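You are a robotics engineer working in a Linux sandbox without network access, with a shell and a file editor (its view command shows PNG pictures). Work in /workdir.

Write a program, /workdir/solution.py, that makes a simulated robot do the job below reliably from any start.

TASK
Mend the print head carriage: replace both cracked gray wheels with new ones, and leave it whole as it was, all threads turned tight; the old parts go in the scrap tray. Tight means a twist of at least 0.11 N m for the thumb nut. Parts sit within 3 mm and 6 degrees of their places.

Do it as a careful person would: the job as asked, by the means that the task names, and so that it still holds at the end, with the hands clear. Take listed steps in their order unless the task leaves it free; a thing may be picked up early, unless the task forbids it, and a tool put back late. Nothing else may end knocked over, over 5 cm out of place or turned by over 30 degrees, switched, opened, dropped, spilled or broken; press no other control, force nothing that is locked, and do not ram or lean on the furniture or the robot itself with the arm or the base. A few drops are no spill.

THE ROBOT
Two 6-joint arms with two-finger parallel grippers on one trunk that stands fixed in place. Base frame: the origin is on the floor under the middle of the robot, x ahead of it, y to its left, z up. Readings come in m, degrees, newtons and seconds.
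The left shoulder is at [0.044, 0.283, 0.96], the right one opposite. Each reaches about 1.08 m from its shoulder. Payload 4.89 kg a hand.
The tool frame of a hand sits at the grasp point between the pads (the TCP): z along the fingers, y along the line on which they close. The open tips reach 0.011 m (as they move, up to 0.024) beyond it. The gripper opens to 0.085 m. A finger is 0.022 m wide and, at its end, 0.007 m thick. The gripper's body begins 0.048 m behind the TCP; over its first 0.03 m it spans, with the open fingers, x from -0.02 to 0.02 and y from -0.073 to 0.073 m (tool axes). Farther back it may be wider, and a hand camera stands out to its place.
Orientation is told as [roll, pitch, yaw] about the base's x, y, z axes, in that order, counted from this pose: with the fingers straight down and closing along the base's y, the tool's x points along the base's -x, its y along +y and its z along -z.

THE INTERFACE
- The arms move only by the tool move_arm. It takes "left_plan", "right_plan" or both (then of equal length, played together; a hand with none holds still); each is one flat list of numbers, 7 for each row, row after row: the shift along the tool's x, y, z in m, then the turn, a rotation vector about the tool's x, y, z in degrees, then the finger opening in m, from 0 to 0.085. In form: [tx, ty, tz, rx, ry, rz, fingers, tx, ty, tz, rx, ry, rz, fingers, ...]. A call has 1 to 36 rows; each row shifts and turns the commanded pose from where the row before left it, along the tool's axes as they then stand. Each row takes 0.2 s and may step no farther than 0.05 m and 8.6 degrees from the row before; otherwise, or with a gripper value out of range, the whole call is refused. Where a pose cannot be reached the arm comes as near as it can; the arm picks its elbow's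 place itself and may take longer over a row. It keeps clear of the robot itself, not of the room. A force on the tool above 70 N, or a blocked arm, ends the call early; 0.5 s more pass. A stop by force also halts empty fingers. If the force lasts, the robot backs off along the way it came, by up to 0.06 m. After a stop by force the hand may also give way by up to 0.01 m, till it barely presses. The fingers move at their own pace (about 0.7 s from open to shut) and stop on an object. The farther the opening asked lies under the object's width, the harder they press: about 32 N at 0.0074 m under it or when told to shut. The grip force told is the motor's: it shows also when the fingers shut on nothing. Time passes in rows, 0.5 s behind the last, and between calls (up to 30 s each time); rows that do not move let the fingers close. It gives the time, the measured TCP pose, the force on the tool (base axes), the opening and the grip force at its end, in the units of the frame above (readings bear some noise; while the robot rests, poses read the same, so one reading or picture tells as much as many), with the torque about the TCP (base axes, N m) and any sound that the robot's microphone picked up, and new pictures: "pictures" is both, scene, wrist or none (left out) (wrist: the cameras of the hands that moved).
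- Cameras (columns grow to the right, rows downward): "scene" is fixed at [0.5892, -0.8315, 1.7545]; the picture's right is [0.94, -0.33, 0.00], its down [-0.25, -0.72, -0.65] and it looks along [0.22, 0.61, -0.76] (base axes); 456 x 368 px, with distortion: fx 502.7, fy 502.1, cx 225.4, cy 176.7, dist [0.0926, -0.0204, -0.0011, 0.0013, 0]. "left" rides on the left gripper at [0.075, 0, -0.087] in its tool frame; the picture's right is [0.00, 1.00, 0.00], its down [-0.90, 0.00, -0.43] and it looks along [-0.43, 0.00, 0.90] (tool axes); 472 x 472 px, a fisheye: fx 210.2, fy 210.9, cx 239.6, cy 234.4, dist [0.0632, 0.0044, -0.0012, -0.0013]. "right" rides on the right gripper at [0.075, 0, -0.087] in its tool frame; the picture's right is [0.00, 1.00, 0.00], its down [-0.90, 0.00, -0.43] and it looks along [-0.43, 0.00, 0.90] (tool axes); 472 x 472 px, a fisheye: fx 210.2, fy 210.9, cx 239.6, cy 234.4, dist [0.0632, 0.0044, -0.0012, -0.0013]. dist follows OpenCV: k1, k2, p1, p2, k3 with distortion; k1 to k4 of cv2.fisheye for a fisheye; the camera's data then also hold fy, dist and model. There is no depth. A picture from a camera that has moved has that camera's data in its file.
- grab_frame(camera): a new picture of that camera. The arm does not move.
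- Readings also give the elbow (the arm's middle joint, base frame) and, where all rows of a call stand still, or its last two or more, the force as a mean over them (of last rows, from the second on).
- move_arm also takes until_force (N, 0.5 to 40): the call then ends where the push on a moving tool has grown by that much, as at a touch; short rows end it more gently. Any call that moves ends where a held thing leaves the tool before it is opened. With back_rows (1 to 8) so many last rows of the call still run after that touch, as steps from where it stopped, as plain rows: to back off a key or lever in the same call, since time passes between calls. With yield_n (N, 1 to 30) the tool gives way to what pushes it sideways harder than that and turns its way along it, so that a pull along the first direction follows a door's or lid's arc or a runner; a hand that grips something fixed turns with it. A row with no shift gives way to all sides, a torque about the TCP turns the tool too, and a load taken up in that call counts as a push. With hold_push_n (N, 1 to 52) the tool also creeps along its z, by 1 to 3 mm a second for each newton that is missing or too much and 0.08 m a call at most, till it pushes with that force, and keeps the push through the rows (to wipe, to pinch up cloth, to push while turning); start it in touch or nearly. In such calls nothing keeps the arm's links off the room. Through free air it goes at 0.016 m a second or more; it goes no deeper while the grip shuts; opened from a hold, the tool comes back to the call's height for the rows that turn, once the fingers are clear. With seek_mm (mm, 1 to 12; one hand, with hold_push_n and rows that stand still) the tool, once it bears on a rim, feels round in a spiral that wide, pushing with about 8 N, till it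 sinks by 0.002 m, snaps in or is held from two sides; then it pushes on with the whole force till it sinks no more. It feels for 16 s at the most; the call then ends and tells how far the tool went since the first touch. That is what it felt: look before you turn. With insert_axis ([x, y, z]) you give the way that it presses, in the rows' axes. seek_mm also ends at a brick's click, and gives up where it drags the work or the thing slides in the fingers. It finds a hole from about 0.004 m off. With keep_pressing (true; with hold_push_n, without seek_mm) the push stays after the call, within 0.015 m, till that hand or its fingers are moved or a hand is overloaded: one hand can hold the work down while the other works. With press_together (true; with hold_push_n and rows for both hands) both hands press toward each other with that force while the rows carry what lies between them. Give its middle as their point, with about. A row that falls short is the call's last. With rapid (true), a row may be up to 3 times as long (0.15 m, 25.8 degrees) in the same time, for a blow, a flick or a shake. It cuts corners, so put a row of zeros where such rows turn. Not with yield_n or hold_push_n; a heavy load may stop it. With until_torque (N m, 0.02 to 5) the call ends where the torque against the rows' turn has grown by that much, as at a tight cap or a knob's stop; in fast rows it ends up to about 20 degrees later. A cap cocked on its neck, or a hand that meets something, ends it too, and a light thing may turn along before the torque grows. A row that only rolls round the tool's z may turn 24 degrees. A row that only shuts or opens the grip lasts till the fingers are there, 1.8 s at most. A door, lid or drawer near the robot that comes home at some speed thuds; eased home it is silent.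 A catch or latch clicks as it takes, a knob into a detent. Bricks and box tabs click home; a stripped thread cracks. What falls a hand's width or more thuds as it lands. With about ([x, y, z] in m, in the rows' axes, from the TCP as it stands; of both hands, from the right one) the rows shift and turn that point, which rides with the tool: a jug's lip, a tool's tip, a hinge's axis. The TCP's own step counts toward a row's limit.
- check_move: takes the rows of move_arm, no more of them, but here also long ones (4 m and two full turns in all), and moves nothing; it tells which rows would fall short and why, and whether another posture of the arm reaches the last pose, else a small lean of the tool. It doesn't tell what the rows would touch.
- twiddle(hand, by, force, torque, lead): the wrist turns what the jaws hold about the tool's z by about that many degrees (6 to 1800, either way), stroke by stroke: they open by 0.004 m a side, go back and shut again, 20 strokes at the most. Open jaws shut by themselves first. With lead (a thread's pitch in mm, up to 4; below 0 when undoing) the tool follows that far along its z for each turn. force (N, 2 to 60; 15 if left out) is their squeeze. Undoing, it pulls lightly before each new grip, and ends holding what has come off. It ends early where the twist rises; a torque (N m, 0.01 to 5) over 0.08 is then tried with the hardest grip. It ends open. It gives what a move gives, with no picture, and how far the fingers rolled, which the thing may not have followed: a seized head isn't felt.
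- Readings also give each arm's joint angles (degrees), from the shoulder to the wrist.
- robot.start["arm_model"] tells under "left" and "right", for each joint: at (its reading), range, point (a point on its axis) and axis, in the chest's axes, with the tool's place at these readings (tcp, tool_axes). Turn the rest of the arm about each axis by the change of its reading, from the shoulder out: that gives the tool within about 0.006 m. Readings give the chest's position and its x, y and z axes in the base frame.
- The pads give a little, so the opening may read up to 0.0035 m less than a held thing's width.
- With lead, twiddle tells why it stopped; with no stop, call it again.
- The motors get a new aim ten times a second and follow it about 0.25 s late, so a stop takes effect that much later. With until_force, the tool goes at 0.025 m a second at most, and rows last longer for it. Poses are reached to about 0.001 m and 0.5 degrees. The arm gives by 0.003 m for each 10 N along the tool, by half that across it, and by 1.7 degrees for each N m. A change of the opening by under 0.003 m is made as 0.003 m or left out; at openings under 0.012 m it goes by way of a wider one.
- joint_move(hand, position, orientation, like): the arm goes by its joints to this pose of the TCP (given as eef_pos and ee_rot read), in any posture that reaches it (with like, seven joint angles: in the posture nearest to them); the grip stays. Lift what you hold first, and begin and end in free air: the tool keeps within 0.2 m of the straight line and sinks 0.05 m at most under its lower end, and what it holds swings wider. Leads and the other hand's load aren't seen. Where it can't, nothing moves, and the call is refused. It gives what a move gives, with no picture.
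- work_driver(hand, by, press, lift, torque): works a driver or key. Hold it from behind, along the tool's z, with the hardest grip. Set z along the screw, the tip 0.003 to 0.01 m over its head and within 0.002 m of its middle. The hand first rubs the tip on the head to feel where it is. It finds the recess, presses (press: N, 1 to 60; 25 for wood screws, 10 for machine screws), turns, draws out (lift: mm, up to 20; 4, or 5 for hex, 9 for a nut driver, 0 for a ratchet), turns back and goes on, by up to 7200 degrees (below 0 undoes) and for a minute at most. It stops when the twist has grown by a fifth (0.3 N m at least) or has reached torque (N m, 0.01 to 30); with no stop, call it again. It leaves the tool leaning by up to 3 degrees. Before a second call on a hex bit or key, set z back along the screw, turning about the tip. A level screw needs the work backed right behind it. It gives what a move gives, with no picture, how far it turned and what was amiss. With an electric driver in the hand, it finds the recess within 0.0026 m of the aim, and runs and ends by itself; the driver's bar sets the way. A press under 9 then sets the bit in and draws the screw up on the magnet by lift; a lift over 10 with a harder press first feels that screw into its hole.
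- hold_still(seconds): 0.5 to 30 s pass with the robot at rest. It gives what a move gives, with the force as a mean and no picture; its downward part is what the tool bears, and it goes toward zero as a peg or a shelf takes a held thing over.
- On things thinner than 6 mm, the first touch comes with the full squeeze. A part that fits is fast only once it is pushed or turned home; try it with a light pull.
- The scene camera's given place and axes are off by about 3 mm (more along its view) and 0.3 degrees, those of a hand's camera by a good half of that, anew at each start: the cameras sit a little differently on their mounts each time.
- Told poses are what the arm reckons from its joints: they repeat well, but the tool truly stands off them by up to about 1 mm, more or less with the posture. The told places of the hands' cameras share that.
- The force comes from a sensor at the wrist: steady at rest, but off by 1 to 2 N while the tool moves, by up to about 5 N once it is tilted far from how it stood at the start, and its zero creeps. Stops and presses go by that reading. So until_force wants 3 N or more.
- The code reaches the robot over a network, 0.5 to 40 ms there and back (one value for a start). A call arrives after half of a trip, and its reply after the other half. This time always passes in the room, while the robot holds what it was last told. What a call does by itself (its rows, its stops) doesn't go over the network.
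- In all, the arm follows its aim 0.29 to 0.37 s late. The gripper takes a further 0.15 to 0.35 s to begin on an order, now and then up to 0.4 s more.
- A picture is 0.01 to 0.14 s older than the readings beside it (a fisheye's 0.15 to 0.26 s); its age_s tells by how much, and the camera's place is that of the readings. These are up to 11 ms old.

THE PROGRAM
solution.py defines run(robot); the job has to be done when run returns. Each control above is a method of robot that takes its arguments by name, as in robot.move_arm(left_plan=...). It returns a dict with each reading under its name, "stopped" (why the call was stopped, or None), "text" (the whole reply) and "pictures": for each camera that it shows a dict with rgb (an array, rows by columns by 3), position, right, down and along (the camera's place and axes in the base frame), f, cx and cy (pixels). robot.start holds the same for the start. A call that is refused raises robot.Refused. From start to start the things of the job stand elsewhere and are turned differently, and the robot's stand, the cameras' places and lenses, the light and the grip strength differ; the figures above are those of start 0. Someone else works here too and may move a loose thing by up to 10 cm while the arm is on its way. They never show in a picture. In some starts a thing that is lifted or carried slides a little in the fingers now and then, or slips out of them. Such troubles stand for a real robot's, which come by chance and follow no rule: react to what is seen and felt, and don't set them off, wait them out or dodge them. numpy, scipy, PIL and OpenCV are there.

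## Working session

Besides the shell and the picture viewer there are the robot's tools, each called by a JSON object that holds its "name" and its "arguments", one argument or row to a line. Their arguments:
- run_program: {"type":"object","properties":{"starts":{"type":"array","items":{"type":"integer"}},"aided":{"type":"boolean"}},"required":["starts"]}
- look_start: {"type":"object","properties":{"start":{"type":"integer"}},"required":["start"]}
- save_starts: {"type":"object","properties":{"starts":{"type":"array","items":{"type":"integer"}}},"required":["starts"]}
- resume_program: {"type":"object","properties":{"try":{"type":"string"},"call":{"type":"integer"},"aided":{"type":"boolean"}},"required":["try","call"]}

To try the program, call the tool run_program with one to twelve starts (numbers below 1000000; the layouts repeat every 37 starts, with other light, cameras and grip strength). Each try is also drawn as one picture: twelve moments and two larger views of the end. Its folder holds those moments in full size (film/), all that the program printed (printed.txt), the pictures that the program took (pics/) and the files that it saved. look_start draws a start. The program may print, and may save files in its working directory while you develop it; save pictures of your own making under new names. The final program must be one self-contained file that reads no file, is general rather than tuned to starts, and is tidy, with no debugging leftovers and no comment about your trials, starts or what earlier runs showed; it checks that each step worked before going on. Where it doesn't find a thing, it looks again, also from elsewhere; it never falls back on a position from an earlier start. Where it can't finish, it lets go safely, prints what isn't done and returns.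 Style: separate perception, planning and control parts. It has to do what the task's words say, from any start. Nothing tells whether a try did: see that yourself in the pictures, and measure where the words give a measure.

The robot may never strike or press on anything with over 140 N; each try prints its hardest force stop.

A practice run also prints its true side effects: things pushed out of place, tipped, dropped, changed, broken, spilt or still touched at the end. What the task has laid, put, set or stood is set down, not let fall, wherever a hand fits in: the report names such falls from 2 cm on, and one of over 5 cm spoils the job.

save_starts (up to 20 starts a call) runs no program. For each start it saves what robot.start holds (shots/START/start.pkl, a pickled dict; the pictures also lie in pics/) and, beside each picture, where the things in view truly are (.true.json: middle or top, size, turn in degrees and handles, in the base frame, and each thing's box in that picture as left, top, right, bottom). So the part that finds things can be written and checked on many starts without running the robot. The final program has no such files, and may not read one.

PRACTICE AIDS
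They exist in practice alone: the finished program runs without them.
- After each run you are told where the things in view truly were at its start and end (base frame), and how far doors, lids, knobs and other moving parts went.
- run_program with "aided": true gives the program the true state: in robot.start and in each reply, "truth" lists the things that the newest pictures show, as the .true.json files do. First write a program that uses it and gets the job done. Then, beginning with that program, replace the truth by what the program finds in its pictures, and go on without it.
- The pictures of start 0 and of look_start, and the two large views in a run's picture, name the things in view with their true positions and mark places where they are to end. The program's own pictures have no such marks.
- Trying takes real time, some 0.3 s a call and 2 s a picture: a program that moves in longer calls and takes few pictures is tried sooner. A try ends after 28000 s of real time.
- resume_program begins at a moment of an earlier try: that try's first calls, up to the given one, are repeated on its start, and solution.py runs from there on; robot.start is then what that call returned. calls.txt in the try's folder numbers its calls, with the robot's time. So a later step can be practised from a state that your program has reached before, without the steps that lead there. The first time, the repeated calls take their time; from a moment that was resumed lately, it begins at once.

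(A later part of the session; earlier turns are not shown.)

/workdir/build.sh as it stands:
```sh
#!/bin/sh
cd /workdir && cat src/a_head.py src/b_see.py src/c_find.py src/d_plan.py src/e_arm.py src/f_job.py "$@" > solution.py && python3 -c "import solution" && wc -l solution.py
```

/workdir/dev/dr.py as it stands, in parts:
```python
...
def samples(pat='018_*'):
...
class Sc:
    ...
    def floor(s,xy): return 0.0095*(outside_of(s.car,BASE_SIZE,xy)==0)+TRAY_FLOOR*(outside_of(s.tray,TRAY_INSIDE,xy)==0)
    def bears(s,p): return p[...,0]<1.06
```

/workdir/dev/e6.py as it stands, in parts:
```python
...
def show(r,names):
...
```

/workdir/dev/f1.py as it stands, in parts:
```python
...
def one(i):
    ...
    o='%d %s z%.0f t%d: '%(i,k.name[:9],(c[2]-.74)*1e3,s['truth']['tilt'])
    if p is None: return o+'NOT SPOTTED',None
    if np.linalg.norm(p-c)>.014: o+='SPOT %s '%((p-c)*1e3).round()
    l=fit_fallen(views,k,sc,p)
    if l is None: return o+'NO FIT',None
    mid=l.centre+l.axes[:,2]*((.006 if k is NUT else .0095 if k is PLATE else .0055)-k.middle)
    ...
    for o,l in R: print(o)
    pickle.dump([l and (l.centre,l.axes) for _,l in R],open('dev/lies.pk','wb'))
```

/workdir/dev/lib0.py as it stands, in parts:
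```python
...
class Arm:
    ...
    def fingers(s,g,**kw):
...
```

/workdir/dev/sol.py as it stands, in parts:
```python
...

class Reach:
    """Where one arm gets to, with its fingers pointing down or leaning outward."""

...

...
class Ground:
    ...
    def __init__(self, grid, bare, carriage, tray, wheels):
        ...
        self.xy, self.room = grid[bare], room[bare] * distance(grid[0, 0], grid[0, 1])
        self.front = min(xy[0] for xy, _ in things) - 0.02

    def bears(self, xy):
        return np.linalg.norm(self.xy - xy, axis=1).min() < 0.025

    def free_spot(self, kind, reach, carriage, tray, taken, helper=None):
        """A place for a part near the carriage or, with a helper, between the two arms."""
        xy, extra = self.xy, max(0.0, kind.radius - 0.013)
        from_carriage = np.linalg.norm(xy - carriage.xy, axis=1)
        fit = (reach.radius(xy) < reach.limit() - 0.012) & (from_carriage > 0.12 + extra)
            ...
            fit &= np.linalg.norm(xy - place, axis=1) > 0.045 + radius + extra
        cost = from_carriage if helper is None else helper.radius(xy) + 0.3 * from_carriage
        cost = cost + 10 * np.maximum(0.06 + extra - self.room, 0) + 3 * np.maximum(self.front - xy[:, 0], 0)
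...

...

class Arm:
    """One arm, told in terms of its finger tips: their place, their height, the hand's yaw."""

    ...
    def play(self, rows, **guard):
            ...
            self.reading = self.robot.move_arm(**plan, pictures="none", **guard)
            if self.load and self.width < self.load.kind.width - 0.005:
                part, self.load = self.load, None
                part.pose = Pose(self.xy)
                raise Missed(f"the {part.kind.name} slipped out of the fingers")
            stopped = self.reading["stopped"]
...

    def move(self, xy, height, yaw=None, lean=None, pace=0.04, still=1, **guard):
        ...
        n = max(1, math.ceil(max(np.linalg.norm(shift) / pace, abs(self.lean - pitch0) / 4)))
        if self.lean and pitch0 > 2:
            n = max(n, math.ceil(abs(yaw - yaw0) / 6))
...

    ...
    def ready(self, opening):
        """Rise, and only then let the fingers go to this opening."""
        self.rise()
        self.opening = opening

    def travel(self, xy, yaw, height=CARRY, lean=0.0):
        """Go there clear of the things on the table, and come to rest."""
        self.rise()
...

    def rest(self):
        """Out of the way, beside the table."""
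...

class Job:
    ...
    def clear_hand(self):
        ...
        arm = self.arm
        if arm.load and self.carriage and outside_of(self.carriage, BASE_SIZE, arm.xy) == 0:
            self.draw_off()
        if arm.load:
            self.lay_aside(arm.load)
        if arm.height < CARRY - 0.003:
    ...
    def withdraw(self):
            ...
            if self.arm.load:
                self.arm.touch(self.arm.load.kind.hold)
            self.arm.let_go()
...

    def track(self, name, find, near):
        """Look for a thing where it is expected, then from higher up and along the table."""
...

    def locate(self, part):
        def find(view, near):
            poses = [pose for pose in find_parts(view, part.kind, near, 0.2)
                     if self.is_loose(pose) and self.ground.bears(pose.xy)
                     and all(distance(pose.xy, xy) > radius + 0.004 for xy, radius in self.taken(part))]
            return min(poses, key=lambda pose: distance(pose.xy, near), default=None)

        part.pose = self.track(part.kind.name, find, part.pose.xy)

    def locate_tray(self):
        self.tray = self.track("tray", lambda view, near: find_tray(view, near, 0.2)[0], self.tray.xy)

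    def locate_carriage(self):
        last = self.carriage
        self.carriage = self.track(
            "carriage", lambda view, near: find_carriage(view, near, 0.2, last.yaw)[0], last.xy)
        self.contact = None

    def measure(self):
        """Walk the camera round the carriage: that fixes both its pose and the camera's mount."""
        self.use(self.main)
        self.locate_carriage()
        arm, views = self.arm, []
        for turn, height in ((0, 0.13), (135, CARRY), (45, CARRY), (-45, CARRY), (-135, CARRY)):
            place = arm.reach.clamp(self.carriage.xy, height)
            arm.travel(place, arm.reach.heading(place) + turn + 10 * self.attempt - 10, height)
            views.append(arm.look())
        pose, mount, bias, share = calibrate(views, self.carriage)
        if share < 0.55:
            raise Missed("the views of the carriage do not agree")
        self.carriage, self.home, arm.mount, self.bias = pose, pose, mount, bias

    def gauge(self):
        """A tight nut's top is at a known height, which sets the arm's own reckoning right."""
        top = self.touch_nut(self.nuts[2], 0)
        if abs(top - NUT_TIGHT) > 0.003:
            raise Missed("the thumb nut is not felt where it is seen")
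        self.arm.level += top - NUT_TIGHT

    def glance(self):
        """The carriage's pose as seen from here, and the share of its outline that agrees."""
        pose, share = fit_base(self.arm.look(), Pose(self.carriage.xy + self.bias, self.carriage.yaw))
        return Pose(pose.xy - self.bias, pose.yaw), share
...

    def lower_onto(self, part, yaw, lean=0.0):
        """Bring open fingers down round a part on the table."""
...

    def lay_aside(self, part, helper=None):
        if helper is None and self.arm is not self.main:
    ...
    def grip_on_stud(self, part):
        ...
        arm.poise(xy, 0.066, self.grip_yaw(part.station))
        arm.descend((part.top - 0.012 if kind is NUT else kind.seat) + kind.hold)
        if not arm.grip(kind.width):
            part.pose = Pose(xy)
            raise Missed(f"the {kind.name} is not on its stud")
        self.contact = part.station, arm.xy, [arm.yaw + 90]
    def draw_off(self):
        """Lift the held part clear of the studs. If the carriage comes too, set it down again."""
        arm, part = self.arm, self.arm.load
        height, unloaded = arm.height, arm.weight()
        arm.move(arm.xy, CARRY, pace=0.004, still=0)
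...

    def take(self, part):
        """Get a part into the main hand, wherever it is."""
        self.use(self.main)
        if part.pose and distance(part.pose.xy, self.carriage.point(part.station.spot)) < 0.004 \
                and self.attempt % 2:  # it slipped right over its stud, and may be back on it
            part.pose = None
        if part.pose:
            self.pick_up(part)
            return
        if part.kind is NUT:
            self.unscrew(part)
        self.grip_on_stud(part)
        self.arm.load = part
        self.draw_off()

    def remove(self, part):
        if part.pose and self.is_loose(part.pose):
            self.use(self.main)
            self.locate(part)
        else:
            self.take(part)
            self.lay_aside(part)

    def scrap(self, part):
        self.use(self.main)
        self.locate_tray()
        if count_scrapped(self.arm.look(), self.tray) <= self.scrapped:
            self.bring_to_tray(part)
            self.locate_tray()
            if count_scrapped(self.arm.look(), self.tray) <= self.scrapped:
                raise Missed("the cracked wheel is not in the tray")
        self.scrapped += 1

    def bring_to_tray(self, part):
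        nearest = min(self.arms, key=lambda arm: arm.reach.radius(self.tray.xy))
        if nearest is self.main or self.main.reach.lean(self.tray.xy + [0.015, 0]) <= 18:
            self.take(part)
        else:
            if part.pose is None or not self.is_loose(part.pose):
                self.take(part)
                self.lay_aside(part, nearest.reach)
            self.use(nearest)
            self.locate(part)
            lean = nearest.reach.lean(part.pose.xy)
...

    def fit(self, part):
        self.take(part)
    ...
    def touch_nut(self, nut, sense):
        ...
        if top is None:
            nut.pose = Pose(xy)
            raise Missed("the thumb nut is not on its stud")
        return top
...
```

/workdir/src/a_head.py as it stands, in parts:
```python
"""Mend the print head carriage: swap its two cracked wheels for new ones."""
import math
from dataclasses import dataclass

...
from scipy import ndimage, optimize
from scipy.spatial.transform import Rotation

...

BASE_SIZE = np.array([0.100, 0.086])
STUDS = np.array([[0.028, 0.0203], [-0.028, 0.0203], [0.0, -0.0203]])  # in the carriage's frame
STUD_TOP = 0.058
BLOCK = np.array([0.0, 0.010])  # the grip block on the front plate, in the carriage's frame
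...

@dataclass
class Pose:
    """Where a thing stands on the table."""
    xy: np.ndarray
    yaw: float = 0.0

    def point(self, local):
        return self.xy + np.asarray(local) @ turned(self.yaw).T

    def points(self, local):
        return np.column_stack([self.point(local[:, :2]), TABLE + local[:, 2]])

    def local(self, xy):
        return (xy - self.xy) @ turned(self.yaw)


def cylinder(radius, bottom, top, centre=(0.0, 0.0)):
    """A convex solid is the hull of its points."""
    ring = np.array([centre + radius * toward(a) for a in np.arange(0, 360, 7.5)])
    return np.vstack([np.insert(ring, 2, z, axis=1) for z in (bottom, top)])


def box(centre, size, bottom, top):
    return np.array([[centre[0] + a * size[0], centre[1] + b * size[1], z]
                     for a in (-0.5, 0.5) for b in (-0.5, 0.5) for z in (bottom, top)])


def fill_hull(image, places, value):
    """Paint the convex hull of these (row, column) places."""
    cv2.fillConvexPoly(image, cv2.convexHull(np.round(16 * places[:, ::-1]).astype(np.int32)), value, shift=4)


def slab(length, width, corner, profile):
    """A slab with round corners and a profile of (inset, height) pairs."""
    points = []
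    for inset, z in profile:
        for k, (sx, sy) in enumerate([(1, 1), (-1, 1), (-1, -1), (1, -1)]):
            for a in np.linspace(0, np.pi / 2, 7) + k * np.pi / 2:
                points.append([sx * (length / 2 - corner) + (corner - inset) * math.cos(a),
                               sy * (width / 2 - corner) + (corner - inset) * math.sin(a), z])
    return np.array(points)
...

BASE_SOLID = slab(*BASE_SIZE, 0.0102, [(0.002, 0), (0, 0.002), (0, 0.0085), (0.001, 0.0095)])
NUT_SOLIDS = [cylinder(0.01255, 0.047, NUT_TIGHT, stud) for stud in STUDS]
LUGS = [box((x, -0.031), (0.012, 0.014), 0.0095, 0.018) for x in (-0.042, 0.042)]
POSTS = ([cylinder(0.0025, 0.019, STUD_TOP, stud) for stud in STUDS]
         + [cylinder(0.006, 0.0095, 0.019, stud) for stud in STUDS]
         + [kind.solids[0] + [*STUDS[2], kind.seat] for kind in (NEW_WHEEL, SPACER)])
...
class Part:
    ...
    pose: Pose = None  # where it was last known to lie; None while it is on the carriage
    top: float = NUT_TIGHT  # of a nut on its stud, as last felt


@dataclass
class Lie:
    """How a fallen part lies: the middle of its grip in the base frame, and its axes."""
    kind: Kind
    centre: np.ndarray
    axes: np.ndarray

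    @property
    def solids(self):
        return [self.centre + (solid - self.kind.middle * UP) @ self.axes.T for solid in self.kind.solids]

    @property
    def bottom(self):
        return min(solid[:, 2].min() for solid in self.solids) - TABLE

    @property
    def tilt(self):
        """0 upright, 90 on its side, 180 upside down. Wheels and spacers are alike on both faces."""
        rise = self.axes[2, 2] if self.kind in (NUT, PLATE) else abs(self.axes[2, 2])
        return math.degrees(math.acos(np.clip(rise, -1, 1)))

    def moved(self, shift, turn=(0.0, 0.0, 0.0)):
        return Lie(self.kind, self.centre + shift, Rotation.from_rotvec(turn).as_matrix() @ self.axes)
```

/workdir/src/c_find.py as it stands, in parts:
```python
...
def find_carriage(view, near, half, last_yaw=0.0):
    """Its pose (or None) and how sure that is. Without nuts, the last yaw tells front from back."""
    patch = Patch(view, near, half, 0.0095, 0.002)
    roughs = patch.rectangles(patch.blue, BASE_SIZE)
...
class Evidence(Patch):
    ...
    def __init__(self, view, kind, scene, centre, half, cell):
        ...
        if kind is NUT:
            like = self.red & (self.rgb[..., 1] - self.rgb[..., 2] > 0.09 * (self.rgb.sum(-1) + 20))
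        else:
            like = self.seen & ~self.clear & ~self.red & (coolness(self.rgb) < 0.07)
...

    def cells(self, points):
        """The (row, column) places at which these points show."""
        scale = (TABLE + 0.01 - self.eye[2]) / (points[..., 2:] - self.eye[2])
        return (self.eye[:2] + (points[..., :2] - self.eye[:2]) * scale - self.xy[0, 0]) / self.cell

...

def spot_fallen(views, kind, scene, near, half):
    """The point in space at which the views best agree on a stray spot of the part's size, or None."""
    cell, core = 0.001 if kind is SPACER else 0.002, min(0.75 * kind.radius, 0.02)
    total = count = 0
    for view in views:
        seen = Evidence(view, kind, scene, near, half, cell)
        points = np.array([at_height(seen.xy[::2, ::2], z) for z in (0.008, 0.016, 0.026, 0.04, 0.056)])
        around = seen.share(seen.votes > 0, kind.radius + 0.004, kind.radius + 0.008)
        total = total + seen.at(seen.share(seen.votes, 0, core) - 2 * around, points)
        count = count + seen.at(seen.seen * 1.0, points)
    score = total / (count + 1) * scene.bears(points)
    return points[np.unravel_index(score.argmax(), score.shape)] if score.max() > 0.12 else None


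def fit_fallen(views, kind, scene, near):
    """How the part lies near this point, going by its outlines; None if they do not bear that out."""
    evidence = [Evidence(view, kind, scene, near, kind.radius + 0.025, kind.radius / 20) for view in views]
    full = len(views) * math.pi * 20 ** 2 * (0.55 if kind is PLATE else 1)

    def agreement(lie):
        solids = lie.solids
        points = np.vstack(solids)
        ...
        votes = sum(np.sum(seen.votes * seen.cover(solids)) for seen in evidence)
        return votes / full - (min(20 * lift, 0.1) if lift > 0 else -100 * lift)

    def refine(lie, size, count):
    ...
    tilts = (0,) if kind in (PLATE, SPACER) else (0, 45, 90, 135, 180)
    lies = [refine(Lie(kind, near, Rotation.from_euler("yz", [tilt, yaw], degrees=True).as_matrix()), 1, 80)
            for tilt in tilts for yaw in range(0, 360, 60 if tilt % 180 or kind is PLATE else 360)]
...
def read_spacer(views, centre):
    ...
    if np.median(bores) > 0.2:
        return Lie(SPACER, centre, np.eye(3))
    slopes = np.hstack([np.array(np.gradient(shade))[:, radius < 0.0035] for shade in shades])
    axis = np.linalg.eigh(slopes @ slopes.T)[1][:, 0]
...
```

View /workdir/dev/m.png

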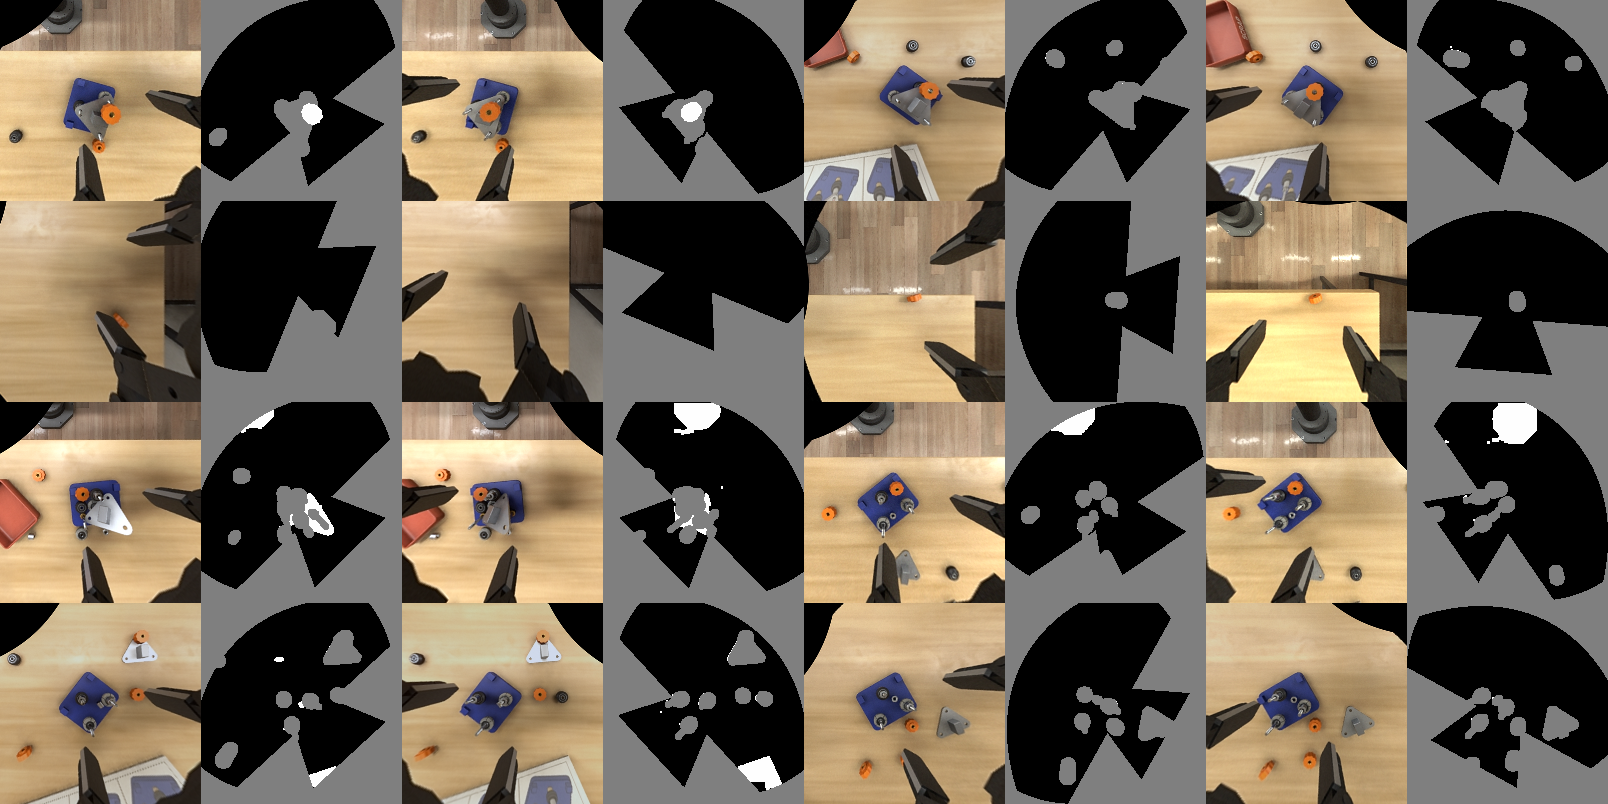

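```bash
cd /workdir; python - <<'E'
def sub(p,pairs):
    s=open(p).read()
    for a,b in pairs:
        assert s.count(a)==1,(p,a,s.count(a))
        s=s.replace(a,b)
    open(p,'w').write(s)
def between(p,a,b,new):
    s=open(p).read(); i=s.index(a); j=s.index(b,i) if b else len(s)
    open(p,'w').write(s[:i]+new+s[j:])

sub('src/a_head.py',[('from scipy.spatial.transform','from scipy.sparse import csgraph\nfrom scipy.spatial.transform'),
('''    top: float = NUT_TIGHT  # of a nut on its stud, as last felt
''','''    top: float = NUT_TIGHT  # of a nut on its stud, as last felt
    fallen: bool = False  # it may be anywhere, and any way up

    def lose(self, xy):
        self.pose, self.fallen = Pose(xy), True
'''),
('''class Lie:
    """How a fallen part lies: the middle of its grip in the base frame, and its axes."""
    kind: Kind
    centre: np.ndarray
    axes: np.ndarray
''','''class Lie:
    """How a part lies: the middle of its grip in the base frame, and its axes."""
    kind: Kind
    centre: np.ndarray
    axes: np.ndarray

    @classmethod
    def tilted(cls, kind, centre, tilt, yaw):
        return cls(kind, centre, Rotation.from_euler("yz", [tilt, yaw], degrees=True).as_matrix())

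    @classmethod
    def standing(cls, kind, pose, floor=0.0):
        return cls.tilted(kind, at_height(pose.xy, floor + kind.middle), 0, pose.yaw)

    @property
    def pose(self):
        return Pose(self.centre[:2], bearing(self.axes[:, 0]))
''')])

sub('src/c_find.py',[
('''            like = self.red & (self.rgb[..., 1] - self.rgb[..., 2] > 0.09 * (self.rgb.sum(-1) + 20))
''','''            yellowish = self.rgb[..., 1] - self.rgb[..., 2] > 0.09 * (self.rgb.sum(-1) + 20)
            like = self.seen & (redness(self.rgb) > 0.15) & yellowish
'''),
('''    def cells(self, points):
        """The (row, column) places at which these points show."""
        scale = (TABLE + 0.01 - self.eye[2]) / (points[..., 2:] - self.eye[2])
        return''','''    def magnification(self, z):
        return (TABLE + 0.01 - self.eye[2]) / (z - self.eye[2])

    def cells(self, points):
        """The (row, column) places at which these points show."""
        scale = self.magnification(points[..., 2:])
        return'''),
('Lie(kind, near, Rotation.from_euler("yz", [tilt, yaw], degrees=True).as_matrix())','Lie.tilted(kind, near, tilt, yaw)'),
('Lie(SPACER, centre, np.eye(3))','Lie.tilted(SPACER, centre, 0, 0)'),
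('Lie(SPACER, centre, Rotation.from_euler("yz", [90, bearing(axis)], degrees=True).as_matrix())','Lie.tilted(SPACER, centre, 90, bearing(axis))'),
('''        return votes / full - (min(20 * lift, 0.1) if lift > 0 else -100 * lift)
''','''        return votes / full - (min(50 * lift, 0.15) if lift > 0 else -100 * lift)
'''),
])
between('src/c_find.py','def spot_fallen','def fit_fallen','''def spot_fallen(views, kind, scene, near, half):
    """Points in space at which the views agree on a stray spot of the part's size, best first."""
    heights = (0.008, 0.016) + ((0.028, 0.042, 0.056) if kind is not SPACER else ())
    total = count = 0
    for view in views:
        seen = Evidence(view, kind, scene, near, half, 0.001 if kind is SPACER else 0.002)
        points = np.array([at_height(seen.xy[::2, ::2], z) for z in heights])
        layers = []
        for layer in points:
            radius = kind.radius * seen.magnification(layer[0, 0, 2])
            around = seen.share(seen.votes > 0, radius + 0.004, radius + 0.008)
            layers.append(seen.at(seen.share(seen.votes, 0, min(0.75 * radius, 0.02)) - 2 * around, layer))
        total, count = total + np.array(layers), count + seen.at(seen.seen * 1.0, points)
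    score, found = total / (count + 1) * scene.bears(points[0, ..., :2]), []
    while score.max() > 0.08 and len(found) < 3:
        found.append(points[np.unravel_index(score.argmax(), score.shape)])
        score[np.linalg.norm(points - found[-1], axis=-1) < 0.04] = 0
    return found


''')

# ---- planning
sub('src/d_plan.py',[
('''        self.front = min(xy[0] for xy, _ in things) - 0.02

    def bears(self, xy):
        return np.linalg.norm(self.xy - xy, axis=1).min() < 0.025
''','''        self.front = min(xy[0] for xy, _ in things) - 0.02
        self.tree = KDTree(self.xy)

    def bears(self, xy):
        return self.tree.query(xy, distance_upper_bound=0.02)[0] < 0.02
'''),
('''    def free_spot(self, kind, reach, carriage, tray, taken, helper=None):
        """A place for a part near the carriage or, with a helper, between the two arms."""
        xy, extra = self.xy, max(0.0, kind.radius - 0.013)
''','''    def free_spot(self, kind, reach, carriage, tray, taken, helper=None, to_tip=False):
        """A place for a part near the carriage or, with a helper, between the two arms. To tip a
        part over, the leaning hand needs room, most of all on the robot's side."""
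        xy, extra = self.xy, 0.02 if to_tip else max(0.0, kind.radius - 0.013)
'''),
('''        cost = from_carriage if helper''','''        if to_tip:
            inward = (reach.foot - xy) / reach.radius(xy)[:, None]
            for back in (0.05, 0.1, 0.15):
                fit &= np.linalg.norm(xy + back * inward - carriage.xy, axis=1) > 0.11
        cost = from_carriage if helper'''),
])
sub('src/a_head.py',[('from scipy.spatial.transform','from scipy.spatial import KDTree\nfrom scipy.spatial.transform')])
open('src/d_plan.py','a').write('''

@dataclass
class Grip:
    xy: np.ndarray
    height: float
    yaw: float
    opening: float


class Scene:
    """Everything whose place is known, as solids and as a map of heights in mm cells."""
    CORNER = np.array([0.3, -0.8])
    # The underside of a finger: across its width, outward from its pad, and up from its tip.
    FINGER = np.array([[x, out, up] for x in np.linspace(-0.011, 0.011, 7) for out, up in (
        (0, 0), (0.0035, 0), (0.007, 0), (0.01, 0.012), (0.013, 0.024), (0.017, 0.036), (0.023, 0.04))])

    def __init__(self, ground, carriage, tray, parts):
        self.bears, self.carriage, self.tray = ground.bears, carriage, tray
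        self.orange, self.gray = [], [carriage.points(solid) for solid in POSTS]
        for part in parts:
            if part.pose:
                lie = Lie.standing(part.kind, part.pose, float(self.floor(part.pose.xy)))
            else:
                lie = Lie.standing(part.kind, Pose(carriage.point(part.station.spot), carriage.yaw), part.seat)
            (self.orange if part.kind is NUT else self.gray).extend(lie.solids)
        solids = [carriage.points(solid) for solid in [BASE_SOLID] + LUGS]
        solids += [tray.points(solid) for solid in TRAY_SOLIDS] + self.orange + self.gray
        self.heights = np.zeros((1000, 1800), np.float32)
        for solid in sorted(solids, key=lambda solid: solid[:, 2].max()):
            fill_hull(self.heights, (solid[:, :2] - self.CORNER) * 1000, solid[:, 2].max() - TABLE)

    def look_up(self, values, xy):
        cells = np.clip(np.round((xy - self.CORNER) * 1000).astype(int), 0, np.array(values.shape) - 1)
        return values[cells[..., 0], cells[..., 1]]

    def floor(self, xy):
        return (BASE_TOP * (outside_of(self.carriage, BASE_SIZE, xy) == 0)
                + TRAY_FLOOR * (outside_of(self.tray, TRAY_INSIDE, xy) == 0))

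    def lowest(self, xy, yaw, opening, margin):
        """How far down the finger tips can go there."""
        across, out, up = self.FINGER.T
        local = np.column_stack([across * (1 + margin / 0.011), opening / 2 + out + margin * (out > 0)])
        return float(np.max(self.look_up(self.heights, Pose(xy, yaw).point([local, -local])) - up))

    def is_roomy(self, lie):
        """Whether the part lies on the table with room for the open fingers to turn round it."""
        return lie.bottom < 0.004 and all(
            self.lowest(lie.centre[:2], yaw, 0.044, 0.001) <= 0 for yaw in range(0, 180, 15))

    def grip_for(self, lie, variety):
        """The upright grip that best keeps clear of all else and meets the part squarely, or None."""
        axis = lie.axes[:, 1 if lie.kind is PLATE else 2]
        middle, options = lie.centre[2] - TABLE, []
        for yaw, slack, aside in itertools.product(range(0, 180, 10), (0.004, 0.0025, 0.0012), range(-8, 9, 4)):
            closing = toward(yaw + 90)
            opening = np.ptp(lie.solids[0][:, :2] @ closing) + 2 * slack
            xy = lie.centre[:2] + 0.001 * aside * toward(yaw)
            height = max(self.lowest(xy, yaw, opening, slack / 2) + 0.0015, middle - 0.004)
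            if height < middle + 0.002:
                along = abs(axis[:2] @ closing)
                skew = min(along, math.sqrt(max(0.0, 1 - along ** 2)) + 0.2)
                cost = 2 * skew + 0.06 * abs(aside) - 250 * slack + 100 * height + 0.3 * variety()
                options.append((cost, Grip(xy, height, yaw, opening)))
        return min(options, key=lambda option: option[0], default=(0, None))[1]

    def way_out(self, lie, grip):
        """The least shift that brings a gripped part out from under whatever overhangs it."""
        points = np.vstack(lie.solids)
        for length, angle in itertools.product(np.arange(0, 0.025, 0.003), range(0, 360, 20)):
            shift = length * toward(angle)
            if (np.all(self.look_up(self.heights, points[:, :2] + shift) < points[:, 2] - TABLE + 0.005)
                    and self.lowest(grip.xy + shift, grip.yaw, grip.opening, 0) < grip.height + 0.002):
                return shift
        return np.zeros(2)

    def route(self, reach, start, goal, radius):
        """The corners of a way on which a load passes over other things as little as can be."""
        covered = cv2.distanceTransform((self.heights == 0).astype(np.uint8), cv2.DIST_L2, 5) < 1000 * radius + 4
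        nodes = np.array([end + (r + radius) * toward(a) for end in (start, goal)
                          for r in (0.033, 0.06, 0.1) for a in range(0, 360, 20)])
        nodes = np.vstack([start, goal, nodes[(reach.radius(nodes) < reach.limit()) & self.bears(nodes)]])
        legs = nodes[None] - nodes[:, None]
        points = nodes[:, None, None] + np.linspace(0, 1, 60)[:, None] * legs[:, :, None]
        cost = np.linalg.norm(legs, axis=-1) * (1 + 10 * self.look_up(covered, points).mean(-1)) + 0.03
        following = csgraph.dijkstra(cost, indices=1, return_predecessors=True)[1]
        corners, k = [], following[0]
        while k != 1:
            corners.append(nodes[k])
            k = following[k]
        return corners
''')
sub('src/a_head.py',[('import math\n','import itertools\nimport math\nimport random\n'),
('BASE_SIZE = np.array([0.100, 0.086])\n','BASE_SIZE = np.array([0.100, 0.086])\nBASE_TOP = 0.0095\n'),
('(0.001, 0.0095)])','(0.001, BASE_TOP)])'),('(0.012, 0.014), 0.0095, 0.018','(0.012, 0.014), BASE_TOP, 0.018'),('cylinder(0.006, 0.0095, 0.019','cylinder(0.006, BASE_TOP, 0.019'),
('''    def lose(self, xy):''','''    @property
    def seat(self):
        """Where its underside is while it is on the carriage."""
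        return self.top - 0.012 if self.kind is NUT else self.kind.seat

    def lose(self, xy):''')])
sub('src/d_plan.py',[('def grip_for(self, lie, variety):','def grip_for(self, lie):'),('0.3 * variety()','0.3 * random.random()')])
sub('src/c_find.py',[('Patch(view, near, half, 0.0095, 0.002)','Patch(view, near, half, BASE_TOP, 0.002)')])

# ---- arm
sub('src/e_arm.py',[
('''class Arm:
''','''@dataclass
class Load:
    """A part in the hand."""
    part: Part
    scene: Scene  # all else
    hold: float  # how far above its underside the finger tips are
    turn: float  # its yaw less that of the hand


class Arm:
'''),
('''            if self.load and self.width < self.load.kind.width - 0.005:
                part, self.load = self.load, None
                part.pose = Pose(self.xy)
''','''            if self.load and self.width < self.opening + 0.005:
                part, self.load = self.load.part, None
                part.lose(self.xy)
'''),
('if self.lean and pitch0 > 2:','if self.lean and abs(pitch0) > 2:'),
('''        self.rise()
        self.move(xy, height, yaw, lean, pace''','''        self.rise()
        if self.load:
            for corner in self.load.scene.route(self.reach, self.xy, xy, self.load.part.kind.radius):
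                self.move(corner, CARRY, None if lean or self.lean else yaw, pace=0.025, still=0)
        self.move(xy, height, yaw, lean, pace'''),
])

# ---- job
p='src/f_job.py'
sub(p,[
('self.lay_aside(arm.load)','self.lay_aside(arm.load.part)'),
('self.arm.touch(self.arm.load.kind.hold)','self.arm.touch(self.arm.load.hold)'),
('''        if arm.load and self.carriage and outside_of(self.carriage, BASE_SIZE, arm.xy) == 0:''','''        if arm.load and arm.height < CARRY - 0.003 and outside_of(self.carriage, BASE_SIZE, arm.xy) == 0:'''),
('''    def track(self, name''','''    def scene(self, but):
        return Scene(self.ground, self.carriage, self.tray, [part for part in self.parts if part is not but])

    def arm_for(self, xy):
        if self.main.reach.lean(xy) <= 24:
            return self.main
        return min(self.arms, key=lambda arm: arm.reach.radius(xy))

    def track(self, name'''),
('''        arm, part = self.arm, self.arm.load
''','''        arm, part = self.arm, self.arm.load.part
'''),
('''        arm.descend((part.top - 0.012 if kind is NUT else kind.seat) + kind.hold)
        if not arm.grip(kind.width):
            part.pose = Pose(xy)
''','''        arm.descend(part.seat + kind.hold)
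        if not arm.grip(kind.width):
            part.lose(xy)
'''),
('            nut.pose = Pose(xy)\n','            nut.lose(xy)\n'),
('''        arm, views = self.arm, []
        for turn, height in''','''        arm, views = self.arm, []
        for turn, height in'''),
])
between(p,'    def locate(self, part):','    def locate_tray','''    def locate(self, part):
        """Find a part that stands on the table, near where it was."""
        def find(view, near):
            poses = [pose for pose in find_parts(view, part.kind, near, 0.2)
                     if self.is_loose(pose) and self.ground.bears(pose.xy)
                     and distance(pose.xy, part.pose.xy) < 0.13
                     and all(distance(pose.xy, xy) > radius + 0.004 for xy, radius in self.taken(part))]
            return min(poses, key=lambda pose: distance(pose.xy, near), default=None)

        self.use(self.arm_for(part.pose.xy))
        part.pose = self.track(part.kind.name, find, part.pose.xy)
        return Lie.standing(part.kind, part.pose)

    def inspect(self, part, near):
        """Look at a place from all sides. How the part lies there or thereabouts, or None."""
        for _ in range(3):
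            self.use(self.arm_for(near))
            views = self.arm.look_round(near)
            pose, share = max((fit_base(view, self.seen_base()) for view in views), key=lambda fit: fit[1])
            if share > 0.45:
                self.carriage, self.contact = Pose(pose.xy - self.bias, pose.yaw), None
            scene = self.scene(part)
            lies = (fit_fallen(views, part.kind, scene, point)
                    for point in spot_fallen(views, part.kind, scene, near, 0.2))
            lie = next(filter(None, lies), None)
            if lie is None or distance(lie.centre, near) < 0.03:
                return lie
            near = lie.centre[:2]
        return None

    def search(self, part):
        """Find a fallen part. None if it is back on its stud."""
        stud = self.carriage.point(part.station.spot)
        lie = self.inspect(part, part.pose.xy)
        if lie is None and distance(part.pose.xy, stud) < 0.02 and self.attempt % 2:
            return None  # there it would not stand out from the stack
        for y in sorted((-0.35, -0.1, 0.15, 0.4, 0.65), key=lambda y: abs(y - part.pose.xy[1])):
            if lie is None:
                place = np.array([0.82, y])
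                self.use(self.arm_for(place))
                views = [self.arm.look_at(place, 0.18, side) for side in (1, -1)]
                points = spot_fallen(views, part.kind, self.scene(part), place, 0.3)
                lie = next(filter(None, (self.inspect(part, point[:2]) for point in points)), None)
        if lie is None:
            raise Missed(f"the {part.kind.name} is not to be seen")
        part.pose = lie.pose
        return None if distance(lie.centre, stud) < 0.004 and lie.bottom < STUD_TOP - 0.003 else lie

''')
sub(p,[('''    def glance(self):''','''    def seen_base(self):
        return Pose(self.carriage.xy + self.bias, self.carriage.yaw)

    def glance(self):'''),
('fit_base(self.arm.look(), Pose(self.carriage.xy + self.bias, self.carriage.yaw))','fit_base(self.arm.look(), self.seen_base())')])
sub('src/e_arm.py',[('''    def rest(self):''','''    def look_round(self, xy):
        """Four views of a place, from all sides."""
        self.ready(0.085)
        place, views = self.reach.clamp(xy), []
        side = 1 if self.yaw > self.reach.heading(self.xy) else -1
        for turn in (135, 45, -45, -135):
            self.travel(place, self.reach.heading(place) + side * turn)
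            views.append(self.look())
        return views

    def rest(self):''')])
between(p,'    def lower_onto(self','    def lay_aside','''    def carry(self, part, hold=None):
        """Note that the part is in the fingers."""
        turn = (part.pose or self.carriage).yaw - self.arm.yaw
        self.arm.load = Load(part, self.scene(part), part.kind.hold if hold is None else hold, turn)

    def seize(self, part, hold=None):
        """Shut the fingers on a part, whichever way it lies between them."""
        self.arm.jaws(0.0)
        if self.arm.width < 0.008:
            raise Missed(f"the fingers missed the {part.kind.name}")
        self.carry(part, hold)

    def lower_onto(self, part, yaw, lean=0.0):
        """Bring open fingers down round a part on the table."""
        ahead = -min(0.007, 0.0004 * lean) * toward(yaw)
        self.arm.ready(0.044)
        self.arm.travel(part.pose.xy + ahead, yaw, lean=lean)
        self.arm.descend(part.kind.hold + corner_drop(lean))

    def lift(self, part, lean):
        """Take a part off the table, only to carry it."""
        if lean == math.inf:
            raise Missed(f"the {part.kind.name} lies out of reach")
        self.lower_onto(part, self.leaning_yaw(part.pose.xy, lean), lean)
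        self.seize(part)
        self.arm.rise()

    def pluck(self, part, lie):
        """Take a part from among other things, only to carry it."""
        arm, scene = self.arm, self.scene(part)
        grip = scene.grip_for(lie)
        if grip is None:
            raise Missed(f"the fingers cannot get at the {part.kind.name}")
        arm.ready(grip.opening)
        arm.travel(grip.xy, arm.reach.yaw_like(grip.xy, grip.yaw, 180))
        arm.poise(grip.xy, CARRY - 0.006, arm.yaw)
        arm.descend(grip.height)
        self.seize(part, grip.height - lie.bottom)
        arm.move(arm.xy + scene.way_out(lie, grip), arm.height + 0.002, pace=0.003)
        self.draw_off()

    def relay(self, part, lie, spot):
        """Move a part to a better spot. One that is on its side gets its top face toward the robot."""
        arm = self.arm
        lean = max(arm.reach.lean(part.pose.xy), arm.reach.lean(spot))
        if lean:
            self.lift(part, lean)
            self.set_down(part, spot)
        else:
            self.pluck(part, lie)
            turn = arm.reach.heading(spot) + 180 - bearing(lie.axes[:, 2]) if lie.on_side else 0
            self.set_down(part, spot, yaw=arm.reach.yaw_like(spot, arm.yaw + turn, lie.period))

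    def tip_over(self, part, lie):
        """Take a part with the hand leaning one way and set it down with the hand leaning the other
        way. The side that faced the robot ends on top."""
        arm, lean = self.arm, 35
        yaw, height = arm.reach.heading(part.pose.xy), corner_drop(lean) + 0.001
        below = height - (lie.centre[2] - TABLE)
        past = (0.0025 + below * math.cos(math.radians(lean))) / math.sin(math.radians(lean))
        arm.ready(part.kind.width + 0.014)
        arm.travel(part.pose.xy + max(0.0, past) * toward(yaw), yaw, lean=-lean)
        arm.descend(height)
        self.seize(part)
        self.set_down(part, part.pose.xy, lean=45)

    def make_ready(self, part):
        """See to it that a loose part stands upright, with room round it, near the main arm."""
        part.fallen |= self.attempt > 1
        for _ in range(8):
            lie = self.search(part) if part.fallen else self.locate(part)
            if lie is None:
                part.pose, part.fallen, part.top = None, False, NUT_FREE
                return
            arm, xy, upright = self.arm, part.pose.xy, lie.tilt < 30
            if upright and not self.main.reach.lean(xy) and self.scene(part).is_roomy(lie):
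                part.fallen = False
                return
            if part.kind is PLATE and not upright:
                raise Missed("the front plate has tipped over")
            spot = self.spot_for(part, None if arm is self.main else arm.reach, not upright)
            askew = wrap(bearing(-lie.axes[:, 2]) - arm.reach.heading(xy), lie.period) if lie.on_side else 0
            if not upright and arm is self.main and distance(xy, spot) < 0.02 and abs(askew) < 25:
                self.tip_over(part, lie)
            else:
                self.relay(part, lie, spot)
        raise Missed(f"the {part.kind.name} does not come to stand upright")

    def pick_up(self, part):
        """Take a part off the table with two grips at right angles, which centre it in the hand."""
        self.use(self.main)
        arm, kind, xy = self.arm, part.kind, part.pose.xy
        middle = arm.reach.heading(xy)
        if kind is PLATE:
            last = arm.reach.yaw_like(xy, part.pose.yaw + self.grip_yaw(AT_BLOCK) - self.carriage.yaw)
        else:
            last = middle + 45
        turn = math.copysign(90, last - middle)
        self.lower_onto(part, last - turn)
        opening = arm.opening
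        if not arm.grip(0.024 if kind is PLATE else kind.width):
            raise Missed(f"the fingers missed the {kind.name}")
        arm.jaws(opening)
        arm.play(arm.rolls(-turn) + arm.still())
        if not arm.grip(kind.width):
            raise Missed(f"the fingers missed the {kind.name}")
        self.carry(part)
        arm.rise()

    def spot_for(self, part, helper=None, to_tip=False):
        taken = self.taken(part) + [(xy, 0.0) for xy in self.bad_spots]
        spot = self.ground.free_spot(part.kind, self.main.reach, self.carriage, self.tray, taken, helper, to_tip)
        if spot is None:
            raise Missed(f"there is no room for the {part.kind.name}")
        return spot

    def set_down(self, part, xy, floor=0.0, yaw=None, lean=0.0):
        """Let go of the held part once it is felt to stand on the floor expected there."""
        arm, load = self.arm, self.arm.load
        lean = max(lean, arm.lean, arm.reach.lean(xy))
        if lean == math.inf:
            raise Missed(f"the place for the {part.kind.name} is out of reach")
        arm.travel(xy, self.leaning_yaw(xy, lean) if yaw is None else yaw, lean=lean)
        self.bad_spots.append(xy)
        height = floor + load.hold + corner_drop(lean)
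        arm.descend(height + 0.012)
        felt = arm.touch(height, 0.004 + load.hold)
        if felt is None or felt > height + 0.009:
            raise Missed(f"the {part.kind.name} does not stand there")
        self.bad_spots.pop()
        part.pose = Pose(arm.xy, arm.yaw + load.turn)
        arm.let_go()
        arm.rise()

''')
between(p,'    def take(self, part):','    def fit(self, part)','''    def take(self, part):
        """Get a part into the main hand, wherever it is."""
        if part.pose:
            self.make_ready(part)
        if part.pose:
            self.pick_up(part)
            return
        self.use(self.main)
        if part.kind is NUT:
            self.unscrew(part)
        self.grip_on_stud(part)
        self.carry(part)
        self.draw_off()

    def remove(self, part):
        if part.pose:
            self.make_ready(part)
        if part.pose is None:
            self.take(part)
            self.lay_aside(part)

    def scrap(self, part):
        def is_in_tray():
            self.locate_tray()
            return count_scrapped(self.arm.look(), self.tray) > self.scrapped

        self.use(self.main)
        if part.fallen and self.attempt < 3 or not is_in_tray():
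            self.bring_to_tray(part)
            if not is_in_tray():
                part.fallen = True
                raise Missed("the cracked wheel is not in the tray")
        self.scrapped += 1

    def bring_to_tray(self, part):
        nearest = min(self.arms, key=lambda arm: arm.reach.radius(self.tray.xy))
        self.take(part)
        if nearest is not self.main and self.main.reach.lean(self.tray.xy + [0.015, 0]) > 18:
            self.lay_aside(part, nearest.reach)
            self.use(nearest)
            self.locate(part, nearest)
            self.lift(part, nearest.reach.lean(part.pose.xy))
        self.locate_tray()
        outward = toward(self.arm.reach.heading(self.tray.xy))
        self.set_down(part, self.tray.xy + (0.016, -0.012)[self.scrapped] * outward, TRAY_FLOOR)

''')
sub(p,[('''    def locate(self, part):''','''    def locate(self, part, arm=None):'''),('self.use(self.arm_for(part.pose.xy))\n        part.pose = self.track','self.use(arm or self.arm_for(part.pose.xy))\n        part.pose = self.track'),
('''            self.use(nearest)
            self.locate(part, nearest)''','''            self.locate(part, nearest)''')])
sub('src/d_plan.py',[('''class Reach:''','''def corner_drop(lean):
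    """How far the lower corner of a leaning finger tip lies under its middle."""
    return 0.011 * math.sin(math.radians(lean))


class Reach:''')])
sub('src/a_head.py',[('''    def moved(self''','''    @property
    def on_side(self):
        return 30 < self.tilt < 150

    @property
    def period(self):
        return 360 if self.kind in (NUT, PLATE) else 180

    def moved(self'''),
('''        """0 upright, 90 on its side, 180 upside down. Wheels and spacers are alike on both faces."""
        rise = self.axes[2, 2] if self.kind in (NUT, PLATE) else abs(self.axes[2, 2])
        return math.degrees(math.acos(np.clip(rise, -1, 1)))
''','''        """0 upright, 90 on its side, 180 upside down."""
        return abs(wrap(math.degrees(math.acos(np.clip(self.axes[2, 2], -1, 1))), self.period))
'''),
('''    def period(self):
''','''    def period(self):
        """Wheels and spacers are alike on both faces."""
''')])
sub('dev/f1.py',[('''    if p is None: return o+'NOT SPOTTED',None
    if np.linalg.norm(p-c)>.014: o+='SPOT %s '%((p-c)*1e3).round()
    l=fit_fallen(views,k,sc,p)
''','''    if not p: return o+'NOT SPOTTED',None
    l=next(filter(None,(fit_fallen(views,k,sc,q) for q in p)),None)
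''')])
sub('dev/dr.py',[('return p[...,0]<1.06','return (p[...,0]<1.0)&(p[...,0]>0.56)')])
E
./build.sh >/dev/null; cp solution.py dev/sol.py; python dev/f1.py | paste - - | column -t -s$'\t'
```

```text
bash: column: command not found
```

```bash
cd /workdir; python dev/f1.py | cut -c1-70 | paste - - 
```

```text
0 thumb nut z24 t116: [ 1.8  1.6 -0.6] t114 a1/-111 0s 1s	1 thumb nut z6 t180: [1.1 0.1 0.2] t179 a-49/-118 0s 1s
2 thumb nut z20 t158: [1.5 1.5 0.3] t154 a-63/-17 0s 1s	3 spacer z15 t180: [ 210.1 -122.    -7.7] t90 a-56/146 0s 0s
4 new wheel z10 t137: [1.4 0.3 1.5] t54 a29/-91 0s 1s	5 front pla z9 t0: [10.7  3.5  1.2] t1 a-14/-70
6 thumb nut z16 t0: [-1.2 -1.1  1.6] t170 a-56/-51	7 thumb nut z13 t90: [-0.5 -1.4 -0.3] t92 a42/-48
8 thumb nut z6 t0: [-0.  -2.2  2.5] t168 a-49/179	9 spacer z35 t0: NO FIT
10 spacer z6 t90: [-0.1 -1.9 -0.2] t90 a-106/-15	11 cracked w z24 t0: NOT SPOTTED
12 new wheel z15 t180: [-1.6 -2.2  3.5] t27 a60/26	13 cracked w z22 t90: [-0.4 -1.6 -0.4] t88 a143/-126
14 new wheel z15 t0: [-0.7 -1.1  4.1] t34 a-31/-7	15 front pla z17 t17: [8.8 2.7 2.1] t14 a-167/-61
16 thumb nut z6 t180: [ 1.1 -0.3  0.1] t179 a-60/-117	17 thumb nut z62 t3: [ 1.8  0.2 -2.4] t8 a119/59
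18 thumb nut z11 t45: [1.6 0.8 0.2] t47 a69/134	19 thumb nut z6 t180: [1.4 0.8 0.1] t179 a-27/-7
20 thumb nut z57 t90: [ 2.   3.1 -4. ] t14 a-152/165	21 spacer z15 t180: [ 1.7 -1.3  2.4] t0 a0/-14
22 spacer z6 t90: [ 1.7 -0.3  0.4] t90 a157/-112	23 cracked w z5 t0: [2.1 0.5 0.5] t0 a-154/-13
24 thumb nut z13 t90: [-1.2  0.2 -0.3] t92 a-134/-43	25 thumb nut z16 t0: NOT SPOTTED
26 thumb nut z18 t20: [-1.4  1.6  1.6] t159 a-131/122	27 spacer z15 t0: [-1.2 -0.5  0.6] t0 a0/12
28 spacer z5 t0: [-1.8 -0.5  0.8] t0 a0/-101	29 cracked w z15 t180: [-1.8 -0.   0.2] t1 a102/145
30 new wheel z20 t39: [-1.6  0.2 -0.3] t42 a46/-122	31 cracked w z27 t180: [-1.  -0.3 -0.2] t6 a13/47
32 new wheel z15 t0: [-1.  -1.3  2.5] t18 a9/88	33 front pla z21 t4: [ 5.8 -4.1 -3.5] t6 a-179/-116
34 thumb nut z6 t180: [ 0.4 -1.6  0.5] t178 a160/5	35 thumb nut z13 t90: NOT SPOTTED
36 thumb nut z18 t18: [0.  0.5 0.5] t165 a-33/-128	37 spacer z6 t90: [-1.  -3.4  2.1] t90 a-67/176
38 spacer z5 t0: [ 0.  -1.9  1. ] t0 a0/-83	39 cracked w z5 t180: [-0.4 -1.8  0.7] t1 a142/-90
40 new wheel z15 t0: [ 1.4 -0.9  2.9] t21 a122/-78	41 cracked w z15 t0: [ 0.2 -1.3  0.6] t4 a138/-88
42 new wheel z15 t0: [0.  0.  3.2] t24 a-16/62	43 front pla z42 t48: [3.  0.8 1.7] t56 a-147/-86
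44 thumb nut z6 t0: [-1.5  1.9  2. ] t170 a-58/25	45 thumb nut z13 t90: NOT SPOTTED
46 thumb nut z18 t21: [0.7 1.7 1.4] t160 a-155/-129	47 spacer z35 t0: [218.5  83.3 -27. ] t90 a-67/-52
48 spacer z6 t90: [-0.8  2.3 -0.3] t90 a-166/101	49 cracked w z5 t0: [-1.6  2.2  0.8] t2 a166/148
50 new wheel z15 t0: [-2.1  2.2  3.3] t25 a-46/-100	51 cracked w z15 t0: [-1.1  1.3  0.3] t2 a129/92
52 new wheel z11 t55: [-1.3  2.2  1.2] t66 a40/150	53 front pla z15 t11: [6.1 8.4 2.2] t12 a-141/-47
54 thumb nut z6 t180: [0.8 0.4 0.3] t179 a-86/-70	55 thumb nut z13 t140: [-0.8  1.3 -0.3] t140 a72/-137
56 thumb nut z16 t0: [-0.1  1.2  4. ] t157 a5/-68	57 thumb nut z13 t90: NOT SPOTTED
58 thumb nut z14 t122: [-0.8  2.4 -0.1] t118 a-81/45	59 thumb nut z62 t43: [ 0.5  1.9 -3. ] t29 a116/150
60 thumb nut z16 t180: [ 0.9  1.7 -0.4] t180 a88/-150	61 thumb nut z6 t180: [0.1 1.5 0.1] t179 a-53/94
62 thumb nut z13 t90: [-0.9 -2.1 -0.4] t89 a20/-70	63 thumb nut z6 t0: [-0.6 -1.6  2.7] t167 a-78/-161
64 thumb nut z55 t0: [-1.3 -0.9  1.8] t174 a28/-170	65 spacer z16 t90: [ 202.3 -112.9   -8.3] t90 a-66/127
```

```bash
cd /workdir; cat > dev/f2.py <<'E'
import sys; sys.path.insert(0,'dev')
from dr import *
S=samples(sys.argv[2] if len(sys.argv)>2 else '018_*'); L=pickle.load(open('dev/lies.pk','rb')); ims=[]
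for i in map(int,sys.argv[1].split(',')):
    s=S[i]; views,k,car,known=scene(s); sc=Sc(car,Pose(*s['tray']),known); l=Lie(k,*L[i])
    for v in views:
        e=Evidence(v,k,sc,l.centre,0.025,0.0005)
        a=cv2.resize(e.rgb.clip(0,255).astype(np.uint8),(200,200),interpolation=cv2.INTER_CUBIC)
        b=cv2.resize(np.repeat(((e.votes+1)*127).astype(np.uint8)[...,None],3,-1),(200,200),interpolation=cv2.INTER_NEAREST)
        c=cv2.resize(e.cover(l.solids),(200,200),interpolation=cv2.INTER_NEAREST); edge=(c>0)&~ndimage.binary_erosion(c)
        a[edge]=b[edge]=(0,255,0); ims+=[a,b]
sheet(ims,8)
E
python dev/f2.py 8,63,14,50,3,47,65
```

```text
(no output)
```

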